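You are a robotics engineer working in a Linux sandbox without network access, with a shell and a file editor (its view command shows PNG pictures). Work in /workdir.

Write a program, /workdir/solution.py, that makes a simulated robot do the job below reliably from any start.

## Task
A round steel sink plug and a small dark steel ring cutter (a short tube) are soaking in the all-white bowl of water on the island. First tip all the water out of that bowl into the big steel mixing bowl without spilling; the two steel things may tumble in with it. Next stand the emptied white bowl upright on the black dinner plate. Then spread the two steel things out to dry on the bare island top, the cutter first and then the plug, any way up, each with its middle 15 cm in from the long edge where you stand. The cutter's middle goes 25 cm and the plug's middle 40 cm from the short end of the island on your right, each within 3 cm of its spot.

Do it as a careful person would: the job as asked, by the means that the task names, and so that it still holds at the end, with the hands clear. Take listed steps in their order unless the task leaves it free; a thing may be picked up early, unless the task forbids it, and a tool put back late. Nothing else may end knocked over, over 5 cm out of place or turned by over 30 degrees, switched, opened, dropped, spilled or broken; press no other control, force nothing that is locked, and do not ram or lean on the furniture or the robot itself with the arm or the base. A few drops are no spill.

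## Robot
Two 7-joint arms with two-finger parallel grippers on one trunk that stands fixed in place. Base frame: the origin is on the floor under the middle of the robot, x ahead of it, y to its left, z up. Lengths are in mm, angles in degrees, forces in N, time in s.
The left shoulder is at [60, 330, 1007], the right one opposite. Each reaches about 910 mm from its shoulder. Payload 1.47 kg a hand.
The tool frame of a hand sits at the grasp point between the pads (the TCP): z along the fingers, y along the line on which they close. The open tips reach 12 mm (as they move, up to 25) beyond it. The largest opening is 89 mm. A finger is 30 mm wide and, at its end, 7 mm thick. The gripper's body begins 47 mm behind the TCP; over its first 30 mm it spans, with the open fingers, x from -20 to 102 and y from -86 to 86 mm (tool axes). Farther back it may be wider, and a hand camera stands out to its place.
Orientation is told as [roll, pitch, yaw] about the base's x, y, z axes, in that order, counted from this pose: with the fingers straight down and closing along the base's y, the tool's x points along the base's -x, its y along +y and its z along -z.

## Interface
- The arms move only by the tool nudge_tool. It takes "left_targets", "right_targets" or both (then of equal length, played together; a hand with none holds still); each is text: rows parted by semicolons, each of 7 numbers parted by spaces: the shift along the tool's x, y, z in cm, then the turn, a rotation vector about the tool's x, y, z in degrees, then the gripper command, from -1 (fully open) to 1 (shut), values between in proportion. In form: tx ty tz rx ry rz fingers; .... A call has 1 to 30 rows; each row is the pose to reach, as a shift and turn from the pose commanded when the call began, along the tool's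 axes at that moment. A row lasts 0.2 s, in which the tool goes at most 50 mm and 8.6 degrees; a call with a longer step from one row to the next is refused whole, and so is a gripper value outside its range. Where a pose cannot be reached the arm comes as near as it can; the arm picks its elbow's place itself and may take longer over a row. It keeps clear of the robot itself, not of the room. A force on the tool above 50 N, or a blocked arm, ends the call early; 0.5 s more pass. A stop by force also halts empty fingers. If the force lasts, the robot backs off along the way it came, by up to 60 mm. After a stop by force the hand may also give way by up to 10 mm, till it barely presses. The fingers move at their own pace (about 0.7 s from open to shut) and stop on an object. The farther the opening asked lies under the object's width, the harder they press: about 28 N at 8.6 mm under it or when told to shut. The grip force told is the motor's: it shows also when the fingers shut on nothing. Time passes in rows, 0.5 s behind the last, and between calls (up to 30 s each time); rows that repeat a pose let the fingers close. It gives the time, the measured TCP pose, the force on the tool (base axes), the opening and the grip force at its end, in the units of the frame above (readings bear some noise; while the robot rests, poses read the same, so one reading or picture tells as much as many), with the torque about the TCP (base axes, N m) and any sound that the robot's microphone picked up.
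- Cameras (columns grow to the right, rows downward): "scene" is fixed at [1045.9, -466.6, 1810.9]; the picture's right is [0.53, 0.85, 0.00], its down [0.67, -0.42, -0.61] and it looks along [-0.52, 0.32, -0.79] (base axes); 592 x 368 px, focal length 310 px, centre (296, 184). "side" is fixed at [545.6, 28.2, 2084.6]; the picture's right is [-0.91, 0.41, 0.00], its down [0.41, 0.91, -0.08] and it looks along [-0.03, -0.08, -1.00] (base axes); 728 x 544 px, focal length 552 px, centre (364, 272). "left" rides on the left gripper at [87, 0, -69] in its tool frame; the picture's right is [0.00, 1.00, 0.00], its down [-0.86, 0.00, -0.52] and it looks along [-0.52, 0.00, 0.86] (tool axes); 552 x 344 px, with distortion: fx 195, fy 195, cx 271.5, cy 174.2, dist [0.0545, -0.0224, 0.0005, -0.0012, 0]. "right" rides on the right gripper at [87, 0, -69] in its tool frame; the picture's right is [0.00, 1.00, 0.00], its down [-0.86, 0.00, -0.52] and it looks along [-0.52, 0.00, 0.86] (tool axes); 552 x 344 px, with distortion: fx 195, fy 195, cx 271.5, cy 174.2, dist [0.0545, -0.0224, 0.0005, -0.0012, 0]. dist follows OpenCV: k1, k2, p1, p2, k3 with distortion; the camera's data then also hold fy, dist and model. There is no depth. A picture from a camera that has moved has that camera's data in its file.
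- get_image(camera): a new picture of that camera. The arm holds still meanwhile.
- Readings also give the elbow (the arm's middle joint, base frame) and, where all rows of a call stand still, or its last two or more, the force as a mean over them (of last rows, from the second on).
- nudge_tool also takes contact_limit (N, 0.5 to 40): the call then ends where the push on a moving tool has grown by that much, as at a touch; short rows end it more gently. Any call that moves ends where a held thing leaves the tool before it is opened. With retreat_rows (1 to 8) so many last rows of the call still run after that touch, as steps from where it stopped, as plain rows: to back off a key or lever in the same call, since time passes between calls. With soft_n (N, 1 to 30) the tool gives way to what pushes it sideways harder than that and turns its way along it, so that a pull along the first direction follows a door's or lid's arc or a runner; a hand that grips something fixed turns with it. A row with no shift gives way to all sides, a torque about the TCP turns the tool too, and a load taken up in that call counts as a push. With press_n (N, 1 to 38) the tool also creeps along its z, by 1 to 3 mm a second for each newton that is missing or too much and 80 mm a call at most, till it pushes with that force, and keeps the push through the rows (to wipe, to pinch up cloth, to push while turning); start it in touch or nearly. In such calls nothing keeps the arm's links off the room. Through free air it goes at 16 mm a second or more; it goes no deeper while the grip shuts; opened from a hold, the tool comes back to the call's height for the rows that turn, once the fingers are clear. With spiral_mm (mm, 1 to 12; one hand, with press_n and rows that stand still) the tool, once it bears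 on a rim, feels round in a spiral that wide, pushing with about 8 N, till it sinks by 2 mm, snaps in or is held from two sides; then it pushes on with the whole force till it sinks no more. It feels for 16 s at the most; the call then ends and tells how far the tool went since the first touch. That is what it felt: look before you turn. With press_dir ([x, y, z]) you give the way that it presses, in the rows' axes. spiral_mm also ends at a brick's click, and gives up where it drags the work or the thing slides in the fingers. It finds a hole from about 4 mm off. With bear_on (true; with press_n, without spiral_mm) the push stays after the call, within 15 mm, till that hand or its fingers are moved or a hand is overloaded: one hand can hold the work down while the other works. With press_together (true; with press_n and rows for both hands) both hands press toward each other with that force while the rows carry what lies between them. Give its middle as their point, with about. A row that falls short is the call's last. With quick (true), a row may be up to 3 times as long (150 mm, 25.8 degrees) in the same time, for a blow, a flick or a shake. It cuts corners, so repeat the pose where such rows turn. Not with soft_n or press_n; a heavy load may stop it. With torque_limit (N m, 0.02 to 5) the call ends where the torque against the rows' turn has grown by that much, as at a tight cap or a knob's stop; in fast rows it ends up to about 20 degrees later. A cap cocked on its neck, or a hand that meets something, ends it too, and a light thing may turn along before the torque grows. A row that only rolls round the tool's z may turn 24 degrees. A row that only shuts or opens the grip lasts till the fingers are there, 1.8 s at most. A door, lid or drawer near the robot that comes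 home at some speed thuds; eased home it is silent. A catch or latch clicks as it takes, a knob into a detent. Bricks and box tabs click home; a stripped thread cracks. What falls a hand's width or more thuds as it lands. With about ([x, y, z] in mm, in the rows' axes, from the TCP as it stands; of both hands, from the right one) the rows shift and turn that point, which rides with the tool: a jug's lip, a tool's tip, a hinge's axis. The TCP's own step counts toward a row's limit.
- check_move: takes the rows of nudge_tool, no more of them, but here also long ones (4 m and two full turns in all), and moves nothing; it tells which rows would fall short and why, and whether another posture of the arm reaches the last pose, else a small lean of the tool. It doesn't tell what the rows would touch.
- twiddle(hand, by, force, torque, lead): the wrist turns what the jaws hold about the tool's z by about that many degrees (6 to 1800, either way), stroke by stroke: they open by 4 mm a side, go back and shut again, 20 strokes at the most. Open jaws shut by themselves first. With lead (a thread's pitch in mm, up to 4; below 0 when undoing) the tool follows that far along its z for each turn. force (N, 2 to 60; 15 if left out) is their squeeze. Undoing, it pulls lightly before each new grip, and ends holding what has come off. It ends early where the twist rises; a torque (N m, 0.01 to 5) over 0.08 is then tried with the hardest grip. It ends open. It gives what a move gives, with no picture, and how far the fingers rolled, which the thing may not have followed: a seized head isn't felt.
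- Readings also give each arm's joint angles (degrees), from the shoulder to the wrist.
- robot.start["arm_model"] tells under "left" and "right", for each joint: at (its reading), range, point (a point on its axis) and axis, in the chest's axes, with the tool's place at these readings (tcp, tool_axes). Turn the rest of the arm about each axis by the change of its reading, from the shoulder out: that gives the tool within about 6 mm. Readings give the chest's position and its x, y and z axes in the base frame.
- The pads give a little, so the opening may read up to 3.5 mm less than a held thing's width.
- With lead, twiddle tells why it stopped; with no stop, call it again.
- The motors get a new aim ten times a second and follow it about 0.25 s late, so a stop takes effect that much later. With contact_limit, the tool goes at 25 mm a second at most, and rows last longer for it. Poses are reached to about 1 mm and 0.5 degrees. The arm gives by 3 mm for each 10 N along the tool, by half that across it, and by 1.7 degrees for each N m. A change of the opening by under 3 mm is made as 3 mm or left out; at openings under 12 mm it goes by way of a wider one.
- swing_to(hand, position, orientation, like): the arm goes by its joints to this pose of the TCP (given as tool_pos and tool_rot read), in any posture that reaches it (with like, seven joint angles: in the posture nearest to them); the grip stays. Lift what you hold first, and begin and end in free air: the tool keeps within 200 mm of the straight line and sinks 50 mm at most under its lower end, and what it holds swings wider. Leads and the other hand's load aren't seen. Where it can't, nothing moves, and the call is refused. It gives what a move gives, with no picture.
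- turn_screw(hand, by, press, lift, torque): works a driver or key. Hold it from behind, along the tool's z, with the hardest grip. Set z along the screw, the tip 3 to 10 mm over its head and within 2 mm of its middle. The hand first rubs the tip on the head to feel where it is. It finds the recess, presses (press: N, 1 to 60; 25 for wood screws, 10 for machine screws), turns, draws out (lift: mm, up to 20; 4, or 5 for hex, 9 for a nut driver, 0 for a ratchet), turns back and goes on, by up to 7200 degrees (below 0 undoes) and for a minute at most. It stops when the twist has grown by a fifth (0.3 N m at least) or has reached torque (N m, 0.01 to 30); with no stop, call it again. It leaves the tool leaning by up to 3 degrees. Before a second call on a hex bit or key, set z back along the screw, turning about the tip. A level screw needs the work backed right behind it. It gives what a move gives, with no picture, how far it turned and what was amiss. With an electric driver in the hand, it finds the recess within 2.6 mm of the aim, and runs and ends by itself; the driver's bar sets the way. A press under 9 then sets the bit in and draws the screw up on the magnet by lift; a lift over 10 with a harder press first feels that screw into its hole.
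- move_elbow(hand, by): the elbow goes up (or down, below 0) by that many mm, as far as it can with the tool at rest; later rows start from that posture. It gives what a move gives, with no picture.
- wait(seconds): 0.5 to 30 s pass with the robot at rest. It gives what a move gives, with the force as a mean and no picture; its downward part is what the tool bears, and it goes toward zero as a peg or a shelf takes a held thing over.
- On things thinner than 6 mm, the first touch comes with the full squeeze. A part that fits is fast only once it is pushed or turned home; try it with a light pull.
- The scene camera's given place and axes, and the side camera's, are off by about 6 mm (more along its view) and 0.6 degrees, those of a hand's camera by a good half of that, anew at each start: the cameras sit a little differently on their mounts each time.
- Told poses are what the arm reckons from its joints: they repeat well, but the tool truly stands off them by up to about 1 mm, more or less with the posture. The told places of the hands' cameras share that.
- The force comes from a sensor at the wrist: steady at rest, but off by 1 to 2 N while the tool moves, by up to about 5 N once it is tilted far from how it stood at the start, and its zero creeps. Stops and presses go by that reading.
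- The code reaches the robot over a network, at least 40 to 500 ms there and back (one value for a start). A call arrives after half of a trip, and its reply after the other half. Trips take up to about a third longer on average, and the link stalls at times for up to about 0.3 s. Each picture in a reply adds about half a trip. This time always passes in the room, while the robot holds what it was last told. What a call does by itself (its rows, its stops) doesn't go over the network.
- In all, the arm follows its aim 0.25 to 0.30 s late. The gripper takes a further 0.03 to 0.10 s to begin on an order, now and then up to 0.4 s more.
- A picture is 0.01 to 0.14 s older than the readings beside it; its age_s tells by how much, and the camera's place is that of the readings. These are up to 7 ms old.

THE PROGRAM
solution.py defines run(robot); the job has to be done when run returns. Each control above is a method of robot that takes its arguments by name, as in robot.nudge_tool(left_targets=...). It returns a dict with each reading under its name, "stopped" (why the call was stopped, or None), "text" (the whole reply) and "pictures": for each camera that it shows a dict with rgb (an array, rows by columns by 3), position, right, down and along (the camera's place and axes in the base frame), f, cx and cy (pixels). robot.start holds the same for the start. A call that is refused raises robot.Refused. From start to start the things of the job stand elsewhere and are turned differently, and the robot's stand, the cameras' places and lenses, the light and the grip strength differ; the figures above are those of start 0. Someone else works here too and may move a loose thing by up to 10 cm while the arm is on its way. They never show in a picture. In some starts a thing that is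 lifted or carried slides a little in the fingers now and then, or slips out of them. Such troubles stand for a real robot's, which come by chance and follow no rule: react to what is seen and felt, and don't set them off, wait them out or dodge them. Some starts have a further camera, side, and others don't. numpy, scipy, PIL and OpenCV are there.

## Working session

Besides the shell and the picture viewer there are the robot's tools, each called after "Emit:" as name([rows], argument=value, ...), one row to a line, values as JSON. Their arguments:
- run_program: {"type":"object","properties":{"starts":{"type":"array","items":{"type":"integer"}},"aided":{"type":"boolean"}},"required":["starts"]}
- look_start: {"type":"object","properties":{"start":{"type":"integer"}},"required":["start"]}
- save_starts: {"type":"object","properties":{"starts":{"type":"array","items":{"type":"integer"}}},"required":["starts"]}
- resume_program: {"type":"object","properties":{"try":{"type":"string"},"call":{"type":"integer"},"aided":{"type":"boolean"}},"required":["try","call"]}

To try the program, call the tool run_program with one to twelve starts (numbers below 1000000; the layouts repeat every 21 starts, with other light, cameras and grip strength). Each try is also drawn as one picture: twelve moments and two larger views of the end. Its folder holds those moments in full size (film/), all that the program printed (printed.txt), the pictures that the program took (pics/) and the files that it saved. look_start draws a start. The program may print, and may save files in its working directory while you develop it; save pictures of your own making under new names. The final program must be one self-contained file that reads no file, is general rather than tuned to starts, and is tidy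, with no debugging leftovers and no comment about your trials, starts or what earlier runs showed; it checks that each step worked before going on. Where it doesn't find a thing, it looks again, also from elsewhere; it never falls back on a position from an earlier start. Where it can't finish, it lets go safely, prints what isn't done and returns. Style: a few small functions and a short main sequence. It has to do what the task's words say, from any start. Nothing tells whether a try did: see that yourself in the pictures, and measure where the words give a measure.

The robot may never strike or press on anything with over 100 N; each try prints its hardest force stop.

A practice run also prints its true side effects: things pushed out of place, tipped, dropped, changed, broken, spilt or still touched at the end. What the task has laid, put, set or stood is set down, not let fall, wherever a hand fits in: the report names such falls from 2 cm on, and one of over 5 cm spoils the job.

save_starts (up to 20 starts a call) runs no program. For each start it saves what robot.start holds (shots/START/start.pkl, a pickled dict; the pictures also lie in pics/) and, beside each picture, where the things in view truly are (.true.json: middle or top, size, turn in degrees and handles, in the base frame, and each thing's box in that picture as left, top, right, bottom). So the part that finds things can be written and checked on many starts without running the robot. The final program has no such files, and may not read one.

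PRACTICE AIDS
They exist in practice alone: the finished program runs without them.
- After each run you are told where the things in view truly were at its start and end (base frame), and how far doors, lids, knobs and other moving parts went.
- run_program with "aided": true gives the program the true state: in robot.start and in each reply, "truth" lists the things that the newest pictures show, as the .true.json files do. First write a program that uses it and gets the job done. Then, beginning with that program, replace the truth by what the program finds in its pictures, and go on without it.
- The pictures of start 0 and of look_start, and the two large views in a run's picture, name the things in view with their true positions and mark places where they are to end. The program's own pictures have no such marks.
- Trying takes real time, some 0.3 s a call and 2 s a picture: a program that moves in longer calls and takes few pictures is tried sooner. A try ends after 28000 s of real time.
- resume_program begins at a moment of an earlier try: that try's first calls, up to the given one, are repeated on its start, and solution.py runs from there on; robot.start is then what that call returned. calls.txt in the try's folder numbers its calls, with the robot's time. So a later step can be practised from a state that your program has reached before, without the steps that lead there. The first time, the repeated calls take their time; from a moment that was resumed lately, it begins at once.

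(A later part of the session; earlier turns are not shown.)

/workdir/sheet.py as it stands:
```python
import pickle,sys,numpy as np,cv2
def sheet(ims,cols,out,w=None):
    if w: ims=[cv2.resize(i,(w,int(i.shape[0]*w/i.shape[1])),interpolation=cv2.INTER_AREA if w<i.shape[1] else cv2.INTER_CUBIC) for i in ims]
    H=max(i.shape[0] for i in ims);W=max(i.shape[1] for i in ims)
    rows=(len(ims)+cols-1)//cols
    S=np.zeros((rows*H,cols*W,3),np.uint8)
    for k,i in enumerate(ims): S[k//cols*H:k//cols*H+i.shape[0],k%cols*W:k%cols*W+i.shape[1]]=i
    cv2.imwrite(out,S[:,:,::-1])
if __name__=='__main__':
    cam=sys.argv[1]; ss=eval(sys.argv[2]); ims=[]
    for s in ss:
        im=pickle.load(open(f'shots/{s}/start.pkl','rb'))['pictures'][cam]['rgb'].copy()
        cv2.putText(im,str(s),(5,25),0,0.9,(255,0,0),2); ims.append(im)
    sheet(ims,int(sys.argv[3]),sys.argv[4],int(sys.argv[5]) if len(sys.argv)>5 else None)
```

View /workdir/v/a.png

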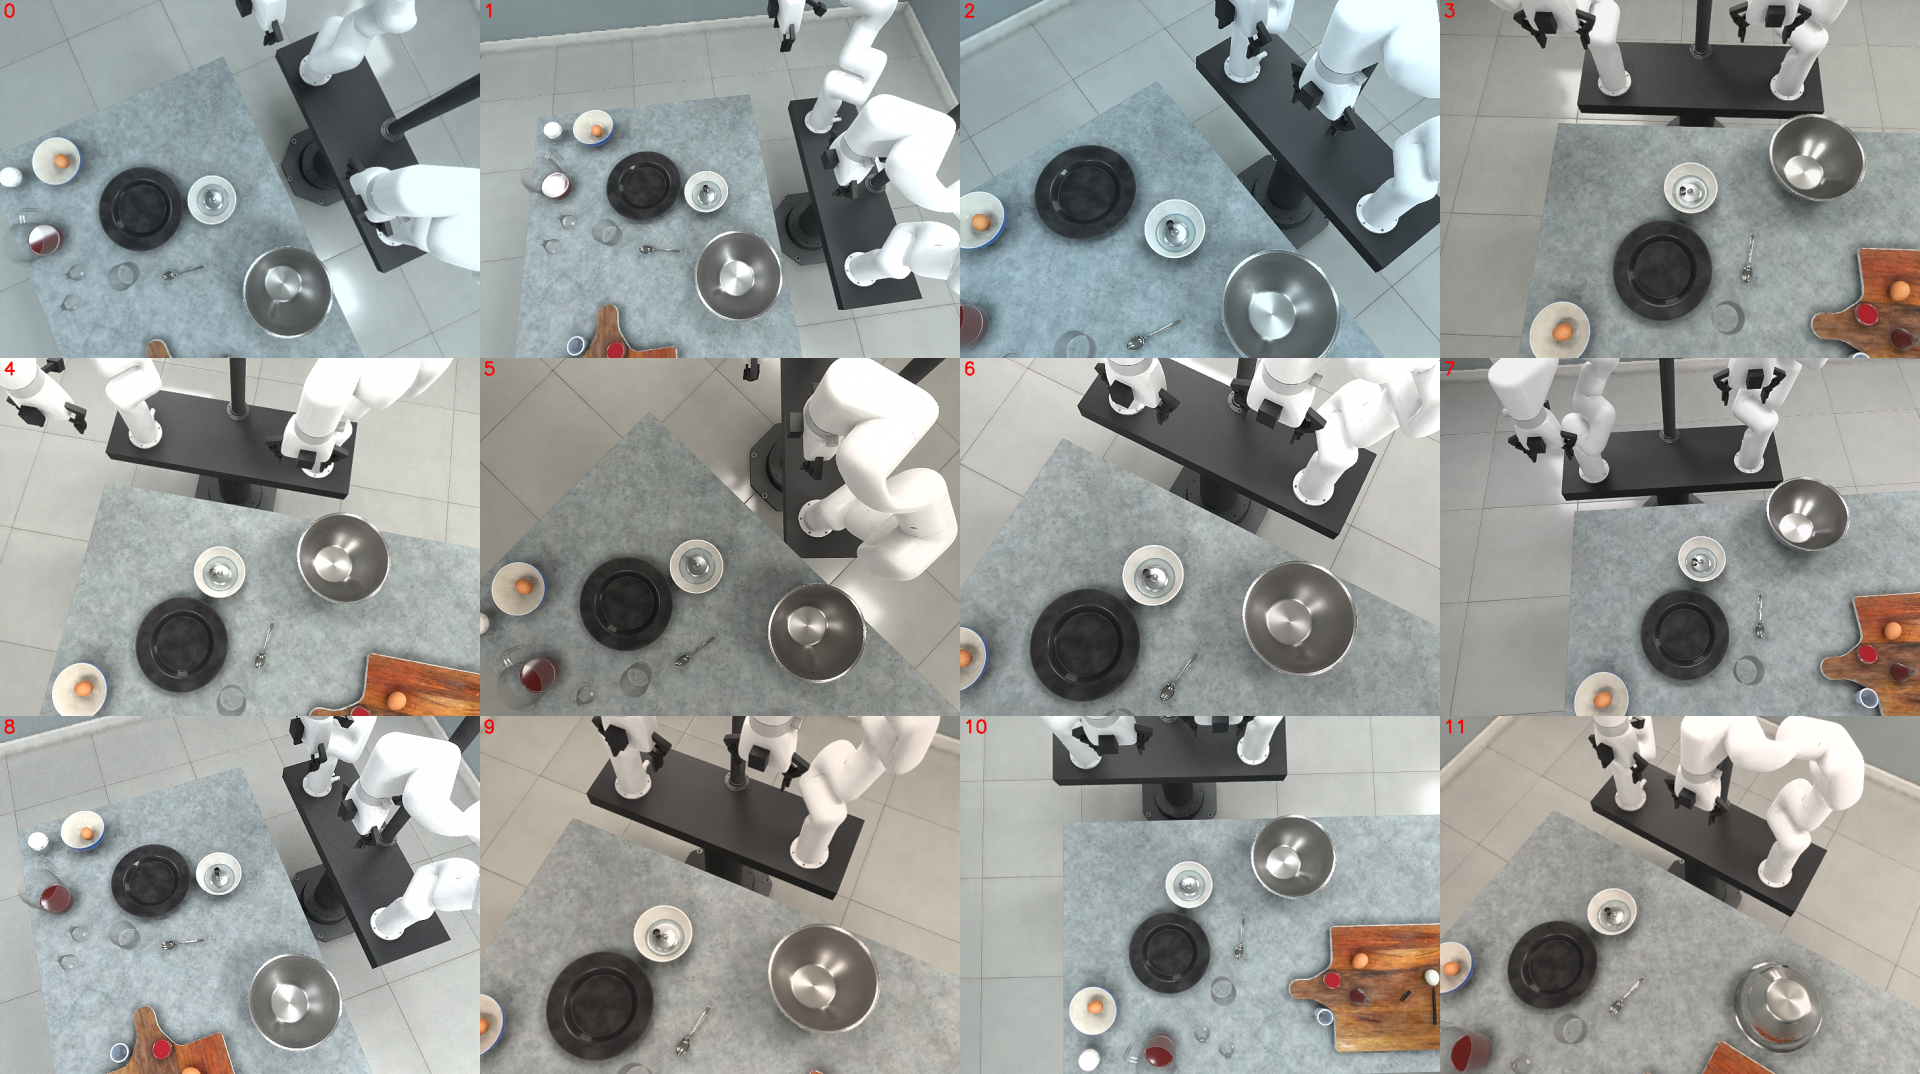

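View /workdir/v/b.png

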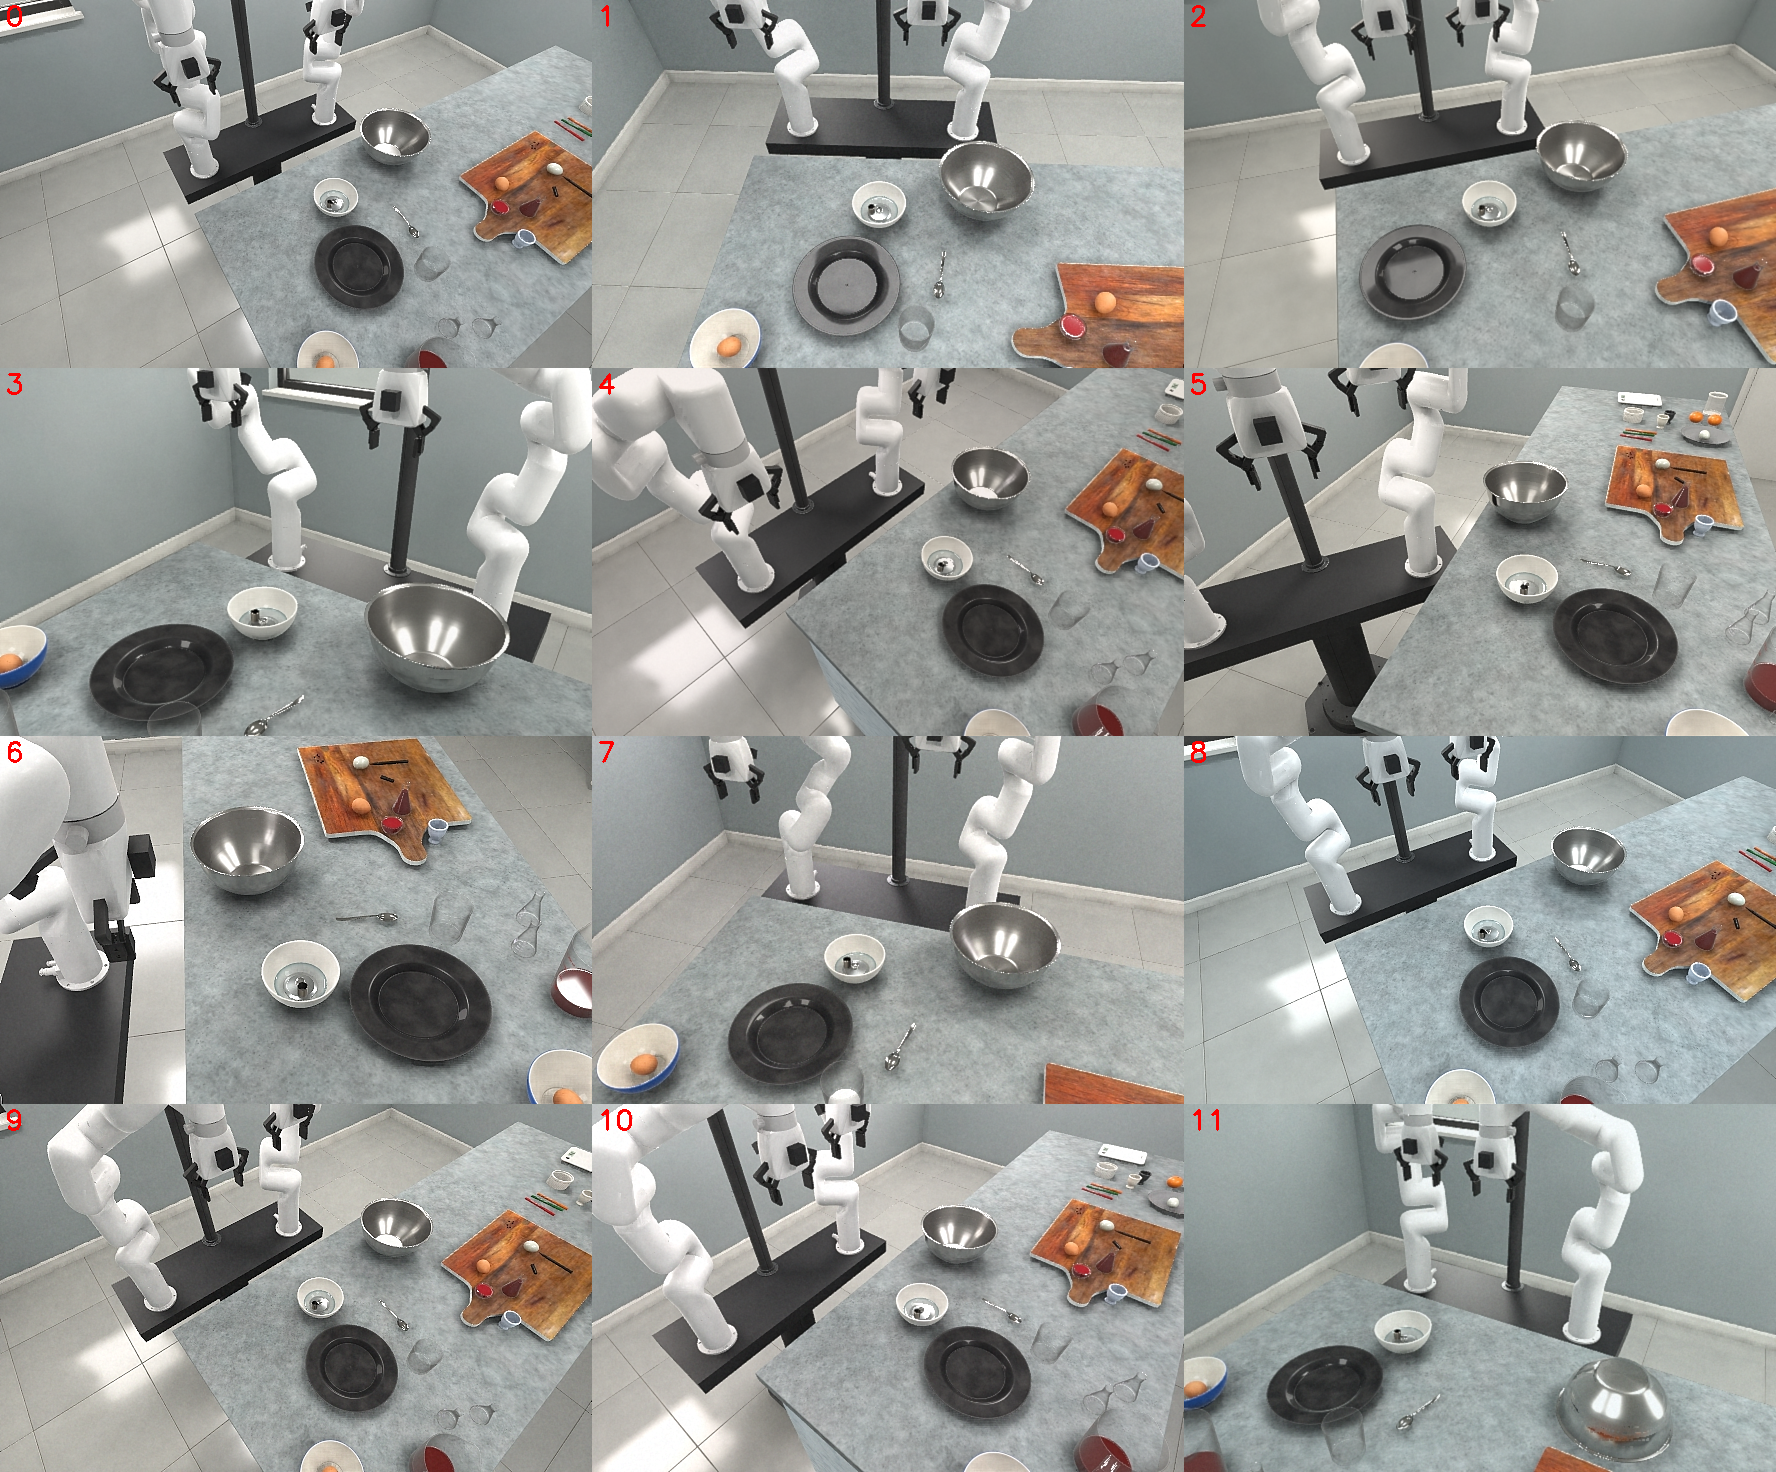

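```bash
cd /workdir; python3 sheet.py scene "range(12,21)" 3 v/b.png 592; python3 - <<'E'
import pickle,json,cv2,numpy as np
from sheet import sheet
ims=[]
for s,cam,name in [(6,'scene','cereal'),(3,'scene','cereal'),(6,'side','cereal'),(2,'side','cereal'),(11,'scene','steel mix'),(11,'side','steel mix'),(32,'scene','steel mix'),(32,'side','steel mix'),(3,'scene','steel mix'),(11,'left','steel mix'),(32,'left','steel mix'),(3,'scene','dinner')]:
    im=pickle.load(open(f'shots/{s}/start.pkl','rb'))['pictures'][cam]['rgb']
    t=[t for t in json.load(open(f'shots/{s}/pics/000_{cam}.true.json'))['things'] if t['name'].startswith(name)][0]
    l,tp,r,b=t['box']; c=((l+r)//2,(tp+b)//2); h=max(r-l,b-tp)//2+8
    crop=cv2.getRectSubPix(im,(2*h,2*h),c)
    ims.append(cv2.resize(crop,(440,440),interpolation=cv2.INTER_CUBIC))
sheet(ims,4,'v/a.png')
E
```

```text
(no output)
```

View /workdir/v/a.png

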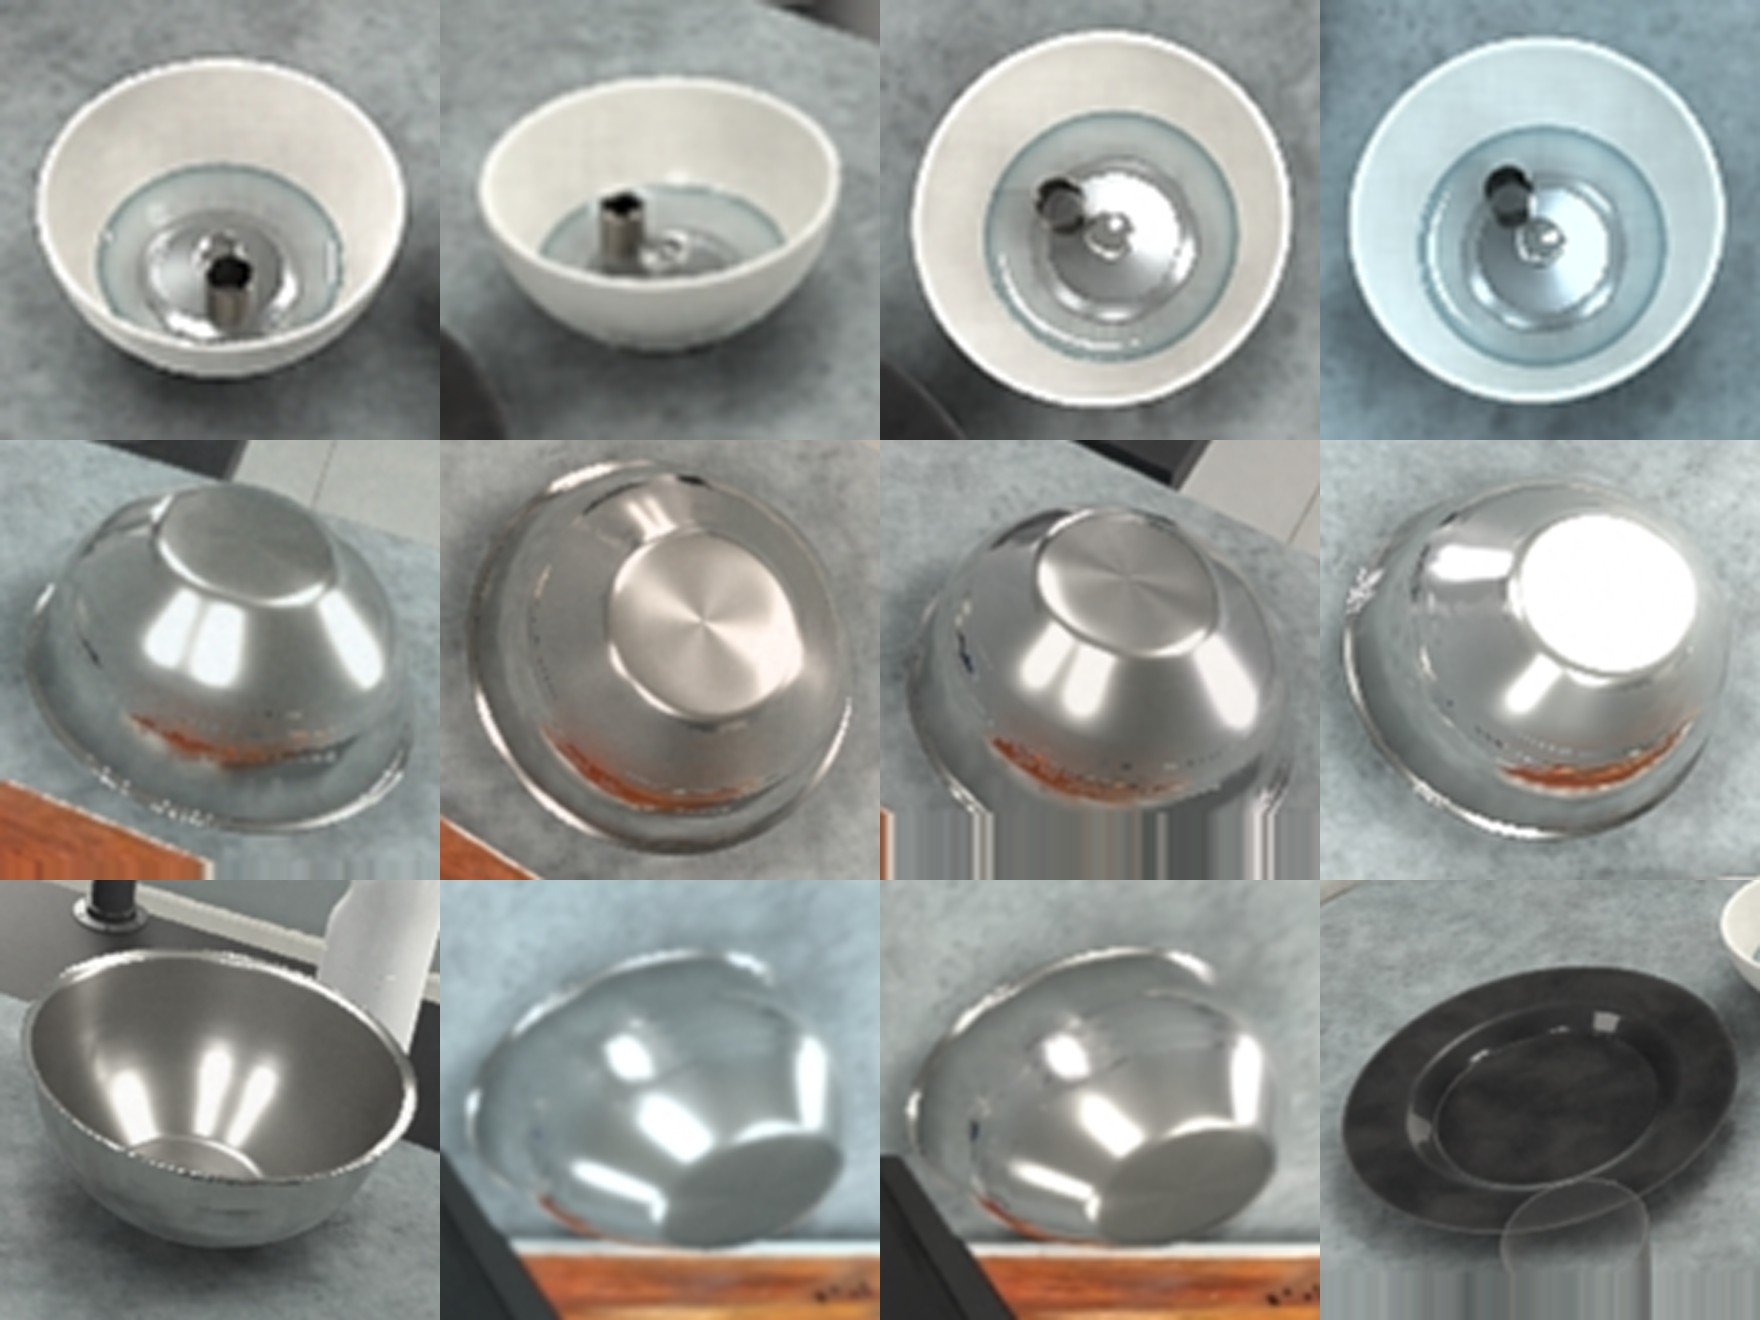

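View /workdir/v/b.png

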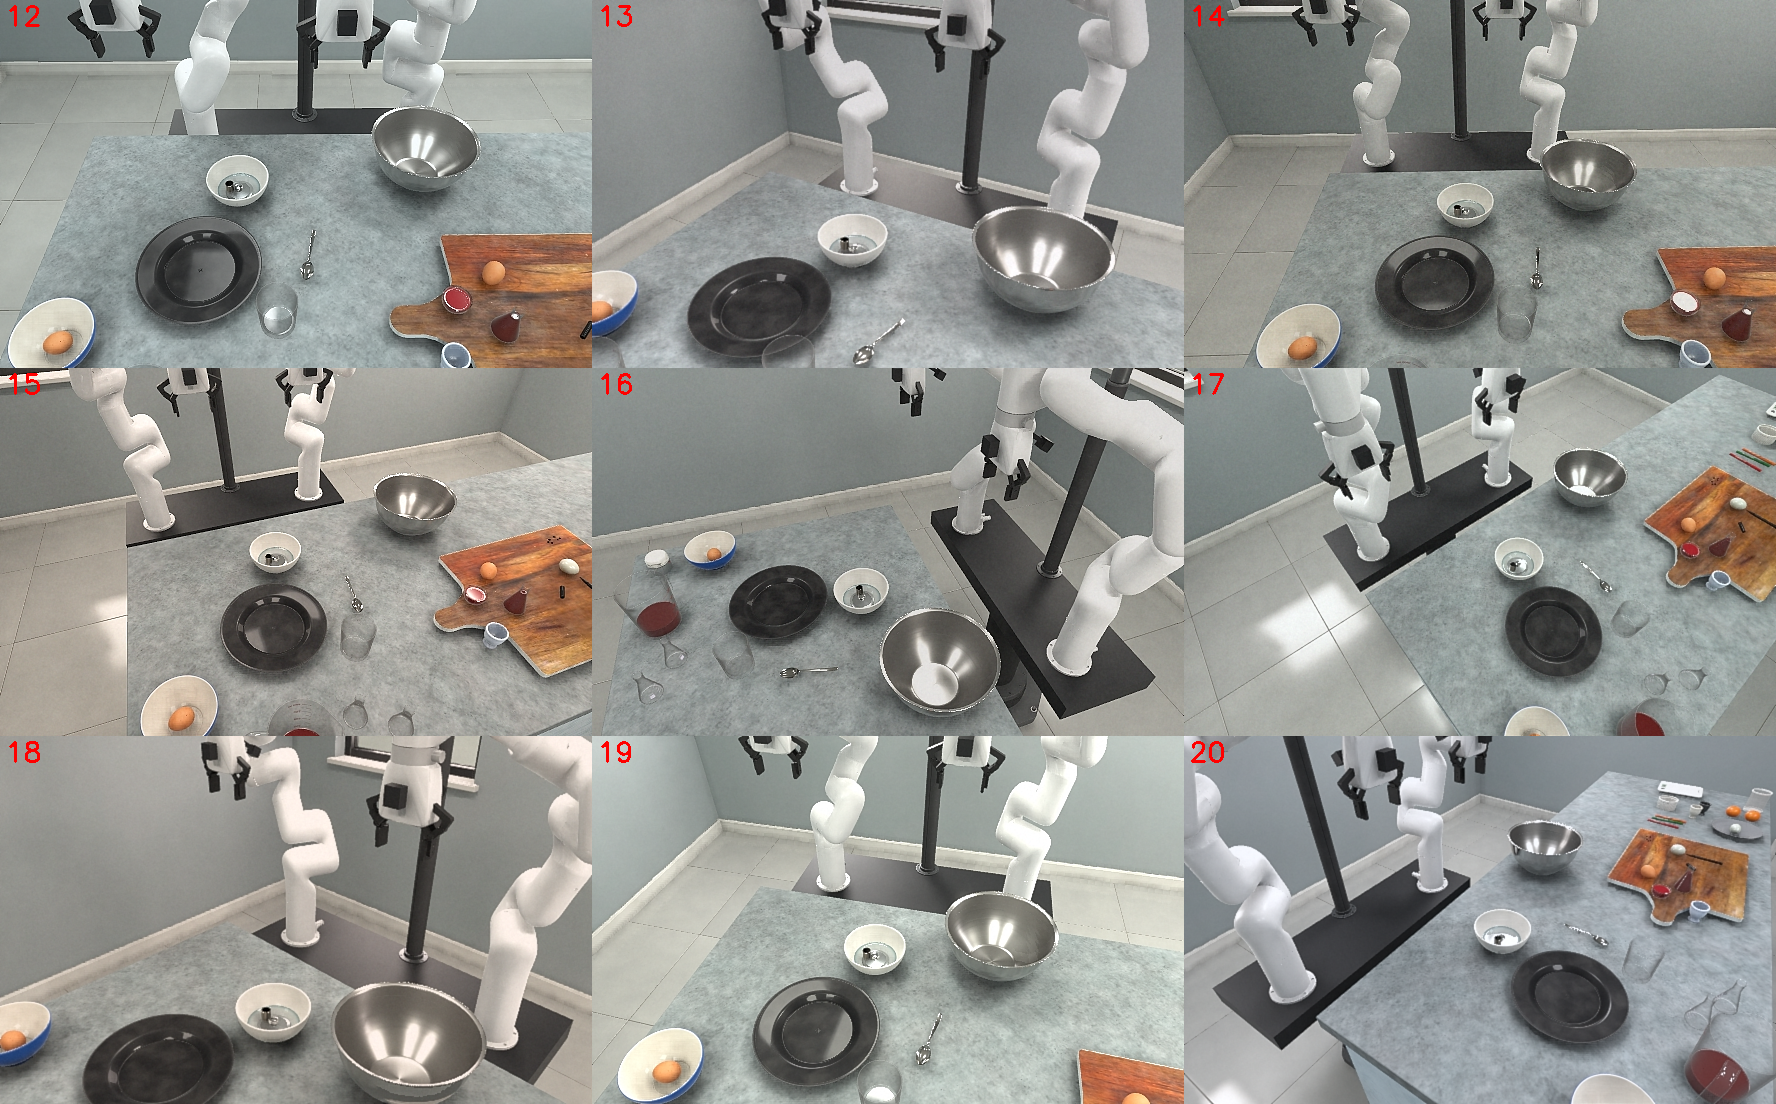

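Emit:
look_start(start=11)

```text
clock: 0.0
left_tool_pos: [303.9, 101.6, 1275.9]
left_tool_rot: [0.0, 0.0, 0.0]
left_wrist_force: [0.0, 0.0, 0.0]
left_ft_torque: [0.0, 0.0, 0.0]
left_finger_gap: 88.8
left_finger_force: 0.0
left_joint angles: [36.7, -13.5, 4.7, 77.7, 1.2, 115.8, -138.2]
left_elbow: [43.9, 337.1, 1303.9]
right_tool_pos: [293.5, -127.7, 1275.9]
right_tool_rot: [0.0, 0.0, 0.0]
right_wrist_force: [0.0, 0.0, 0.0]
right_ft_torque: [0.0, 0.0, 0.0]
right_finger_gap: 88.8
right_finger_force: 0.1
right_joint angles: [45.5, -17.9, -3.1, 81.7, -1.1, 116.2, -137.9]
right_elbow: [33.8, -361.1, 1302.0]
chest position: [0.0, 0.2, 1007.0]
chest axes: [[1.0, -0.0002, 0.0], [0.0002, 1.0, 0.0], [0.0, 0.0, 1.0]]
pictures: runs/003_start11/pics/000_scene.png, runs/003_start11/pics/000_right.png, runs/003_start11/pics/000_left.png, runs/003_start11/pics/000_side.png
```

```bash
cd /workdir; cat > solution.py <<'E'
import numpy as np, pickle, time
from scipy.spatial.transform import Rotation as Rot
R0=np.diag([-1.,1,-1])
def rot_of(rpy): return Rot.from_euler('xyz',rpy,degrees=True).as_matrix()@R0
class Arm:
    def __init__(s,robot,side):
        s.robot,s.side=robot,side; s.last=robot.start; s.sync(); s.grip=-1
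    def sync(s):
        s.p=np.array(s.last[s.side+'_tool_pos']); s.R=rot_of(s.last[s.side+'_tool_rot'])
    def rows(s,poses,grip):
        out=[]
        for p,R in poses:
            out.append(' '.join('%.3f'%v for v in [*(s.R.T@(p-s.p)/10),*Rot.from_matrix(s.R.T@R).as_rotvec(degrees=True),grip]))
        return '; '.join(out)
    def go(s,p,R=None,grip=None,step=35,turn=7,**kw):
        p=np.array(p,float); R=s.R if R is None else R
        if grip is not None: s.grip=grip
        rv=Rot.from_matrix(R@s.R.T).as_rotvec()
        n=max(1,int(np.ceil(max(np.linalg.norm(p-s.p)/step,np.degrees(np.linalg.norm(rv))/turn))))
        poses=[(s.p+(p-s.p)*k/n,Rot.from_rotvec(rv*k/n).as_matrix()@s.R) for k in range(1,n+1)]
        for i in range(0,n,30):
            ch=poses[i:i+30]
            s.last=s.robot.nudge_tool(**{s.side+'_targets':s.rows(ch,s.grip)},**kw)
            s.p,s.R=ch[-1]
            if s.last['stopped']: s.sync(); break
        return s.last
def run(robot):
    T={t['name']:t for t in robot.start['truth']}
    print(robot.start['truth'])
    L=Arm(robot,'left')
    b=np.array(T['cereal bowl']['centre']); m=np.array(T['steel mixing bowl']['centre'])
    t0=time.time()
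    r=L.go([b[0]-40,b[1],1100],rot_of([0,0,0]))
    print(r['text'],list(r),list(r['pictures']),time.time()-t0)
    r=robot.get_image(camera='left'); print(r['text'],list(r),time.time()-t0)
    print(robot.check_move(left_targets='-30 -10 0 0 0 0 -1; 0 0 0 0 0 170 -1; 0 0 0 0 0 -170 -1')) 
    r=L.go([b[0]-10,b[1],1010]);robot.get_image(camera='left')
    r=L.go([b[0]-150,b[1],1030],rot_of([0,-45,0]));robot.get_image(camera='left')
    r=L.go([m[0]-30,m[1],1150],rot_of([0,0,0]));robot.get_image(camera='left')
    r=L.go([m[0]-10,m[1],1060]);robot.get_image(camera='left')
    for g in (-0.5,0,0.5,1):
        r=L.go(L.p,grip=g); print(g,r['left_finger_gap'],r['left_finger_force'],r['clock']); robot.get_image(camera='scene'); robot.get_image(camera='left')
    print(time.time()-t0)
E
```

```text
(no output)
```

Emit:
run_program(starts=[13], aided=true)

```text
start 13: the program ran to its end; ended at 22 s after 23 calls; force stops 0; side effects: none; picture: runs/004_start13/film.png
truly, at the start (base frame, mm): cereal bowl middle [560.0, -30.0, 934.0], turned -90.0 degrees; steel mixing bowl middle [482.0, 345.0, 962.0], turned -1.0 degrees; dinner plate middle [780.0, -100.0, 912.0], turned -90.0 degrees; dark steel cookie cutter middle [560.0, -52.0, 930.0], turned -90.0 degrees; concrete island top top [764.0, 630.0, 900.0], turned -90.0 degrees; plug middle [560.0, -30.0, 921.0], turned -90.0 degrees
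truly, at the end (base frame, mm): cereal bowl middle [560.0, -30.0, 934.0], turned -90.0 degrees; steel mixing bowl middle [482.0, 345.0, 962.0], turned -1.0 degrees; dinner plate middle [780.0, -100.0, 912.0], turned -90.0 degrees; dark steel cookie cutter middle [560.0, -52.0, 930.0], turned -90.0 degrees; concrete island top top [764.0, 630.0, 900.0], turned -90.0 degrees; plug middle [560.0, -30.0, 921.0], turned -90.0 degrees; teaspoon middle [740.0, 140.0, 907.0], turned -10.0 degrees; brown boiled egg middle [820.0, 516.0, 946.0], turned 112.0 degrees; small glass dish middle [879.0, 425.0, 940.0], turned -90.0 degrees
truly, parts that move: top right island unit pan drawer slides from 0 (shut) to 685 (open) mm: 0 at the start, 0 to 0 on the way, 0 at the end
e tool's z of: [30.0, -330.0]
chest position: [-0.1, -0.1, 1006.9]
chest axes: [[1.0, 0.0, 0.0001], [0.0, 1.0, 0.0], [-0.0001, 0.0, 1.0]] ['stopped', 'text', 'clock', 'left_tool_pos', 'left_tool_rot', 'left_wrist_force', 'left_ft_torque', 'left_finger_gap', 'left_finger_force', 'left_joint angles', 'left_elbow', 'right_tool_pos', 'right_tool_rot', 'right_wrist_force', 'right_ft_torque', 'right_finger_gap', 'right_finger_force', 'right_joint angles', 'right_elbow', "left joints allow a turn about the tool's z of", 'chest position', 'chest axes', 'truth', 'pictures'] [] 2.810573101043701
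taken ['stopped', 'text', 'taken', 'truth', 'pictures'] 3.8383541107177734
{'stopped': None, 'text': 'left hand would fall short: row 1, 2, 3 (row 1: the arm is stretched; short by 269.0 mm and 0.0 degrees; another posture of the arm reaches the last pose)', 'left hand would fall short': 'row 1, 2, 3 (row 1: the arm is stretched; short by 269.0 mm and 0.0 degrees; another posture of the arm reaches the last pose)', 'truth': [{'name': 'cereal bowl', 'centre': [560.0, -30.0, 934.0], 'size': [150.0, 148.0, 68.0], 'yaw': -90.0, 'tilt': 0, 'foot_top_z': [900.0, 968.0]}, {'name': 'steel mixing bowl', 'centre': [482.0, 345.0, 962.0], 'size': [260.0, 256.0, 125.0], 'yaw': -1.0, 'tilt': 0, 'foot_top_z': [900.0, 1025.0]}, {'name': 'dinner plate', 'centre': [780.0, -100.0, 912.0], 'size': [270.0, 266.0, 25.0], 'yaw': -90.0, 'tilt': 0, 'foot_top_z': [900.0, 925.0]}, {'name': 'dark steel cookie cutter', 'centre': [560.0, -52.0, 930.0], 'size': [20.0, 20.0, 30.0], 'yaw': -90.0, 'tilt': 0, 'foot_top_z': [915.0, 945.0]}, {'name': 'concrete island top', 'top': [764.0, 630.0, 900.0], 'size': [2140.0, 828.0], 'yaw': -90.0}, {'name': 'plug', 'centre': [560.0, -30.0, 921.0], 'size': [68.0, 68.0, 27.0], 'yaw': -90.0, 'tilt': 0, 'foot_top_z': [908.0, 935.0], 'handles': [[560.0, -30.0, 930.0]]}, {'name': 'teaspoon', 'centre': [740.0, 140.0, 907.0], 'size': [140.0, 29.0, 14.0], 'yaw': -10.0, 'tilt': 0, 'foot_top_z': [900.0, 914.0], 'handles': [[721.0, 143.0, 907.0]]}, {'name': 'top right island unit pan drawer', 'centre': [681.0, -75.0, 767.0], 'handles': [[340.0, -75.0, 788.0]], 'moves': 'slides', 'axis': [-1.0, 0.0, 0.0], 'now': 0.0, 'shut_open': [0.0, 685.0]}, {'name': 'tumbler', 'centre': [900.0, 70.0, 946.0], 'size': [80.0, 78.0, 92.0], 'yaw': -90.0, 'tilt': 0, 'foot_top_z': [900.0, 992.0]}],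 'pictures': {}}
-0.5 66.7 0.1 14.4
0 44.9 0.0 16.4
0.5 22.1 0.1 18.7
1 0.0 20.4 20.9
33.14847207069397
```

```bash
cd /workdir; ls runs/004_start13 runs/004_start13/*/ | head -80; cat runs/004_start13/calls.txt | cut -c1-150 | head -8; sed -n 2,24p runs/004_start13/printed.txt | cut -c1-200; cat > pics.py <<'E'
import sys,glob,cv2,numpy as np
from sheet import sheet
# usage: pics.py out cols width files...
out,cols,w=sys.argv[1],int(sys.argv[2]),int(sys.argv[3])
ims=[]
for f in sys.argv[4:]:
    im=cv2.imread(f)[:,:,::-1].copy(); cv2.putText(im,f.split('/')[1][:14]+' '+f.split('/')[-1][:-4] if '/' in f else f,(3,14),0,0.5,(255,0,0),1); ims.append(im)
sheet(ims,cols,out,w)
E
```

```text
runs/004_start13:
calls.txt
film
film.png
pics
printed.txt
solution.py

runs/004_start13/film/:
00_0s.png
01_7s.png
02_7s.png
03_13s.png
04_15s.png
05_15s.png
06_17s.png
07_17s.png
08_19s.png
09_21s.png
10_21s.png
11_22s.png

runs/004_start13/pics/:
000_left.json
000_left.png
000_right.json
000_right.png
000_scene.json
000_scene.png
000_side.json
000_side.png
002_left.json
002_left.png
005_left.json
005_left.png
008_left.json
008_left.png
010_left.json
010_left.png
013_left.json
013_left.png
015_scene.json
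015_scene.png
016_left.json
016_left.png
018_scene.json
018_scene.png
019_left.json
019_left.png
021_scene.json
021_scene.png
022_left.json
022_left.png
024_scene.json
024_scene.png
025_left.json
025_left.png
1 2.5 s nudge_tool
2 2.8 s get_image
3 3.1 s check_move
4 4.7 s nudge_tool
5 5.0 s get_image
6 7.4 s nudge_tool
7 7.7 s get_image
8 11.0 s nudge_tool
clock: 2.5
left_tool_pos: [520.2, -30.7, 1100.9]
left_tool_rot: [0.1, 0.0, 0.0]
left_wrist_force: [0.4, 0.2, 0.4]
left_ft_torque: [-0.03, 0.06, 0.01]
left_finger_gap: 88.8
left_finger_force: 0.0
left_joint angles: [36.3, 25.1, 2.7, 61.5, -1.2, 93.5, -141.3]
left_elbow: [197.1, 226.2, 1250.1]
right_tool_pos: [326.9, -330.2, 1276.0]
right_tool_rot: [-0.1, 0.0, -0.1]
right_wrist_force: [0.0, 0.2, 0.2]
right_ft_torque: [-0.02, 0.0, 0.01]
right_finger_gap: 88.8
right_finger_force: 0.0
right_joint angles: [79.7, -39.7, -33.1, 84.7, -26.1, 127.2, -143.3]
right_elbow: [61.0, -486.0, 1260.0]
left joints allow a turn about the tool's z of: [30.0, -330.0]
chest position: [-0.1, -0.1, 1006.9]
chest axes: [[1.0, 0.0, 0.0001], [0.0, 1.0, 0.0], [-0.0001, 0.0, 1.0]] ['stopped', 'text', 'clock', 'left_tool_pos', 'left_tool_rot', 'left_wrist_force', 'left_ft_torque', 'left_finger_gap', 'left_fin
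taken ['stopped', 'text', 'taken', 'truth', 'pictures'] 3.8383541107177734
{'stopped': None, 'text': 'left hand would fall short: row 1, 2, 3 (row 1: the arm is stretched; short by 269.0 mm and 0.0 degrees; another posture of the arm reaches the last pose)', 'left hand would
-0.5 66.7 0.1 14.4
```

View /workdir/runs/003_start11/pics/000_scene.png

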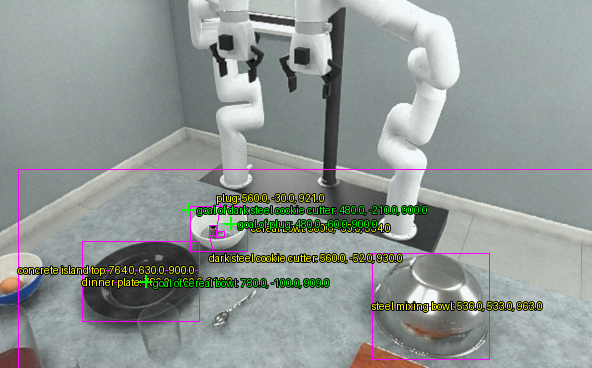

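```bash
cd /workdir; P=runs/004_start13/pics; python3 pics.py v/a.png 2 900 $P/002_left.png $P/005_left.png $P/008_left.png $P/010_left.png $P/013_left.png $P/022_left.png $P/015_scene.png $P/024_scene.png
```

```text
(no output)
```

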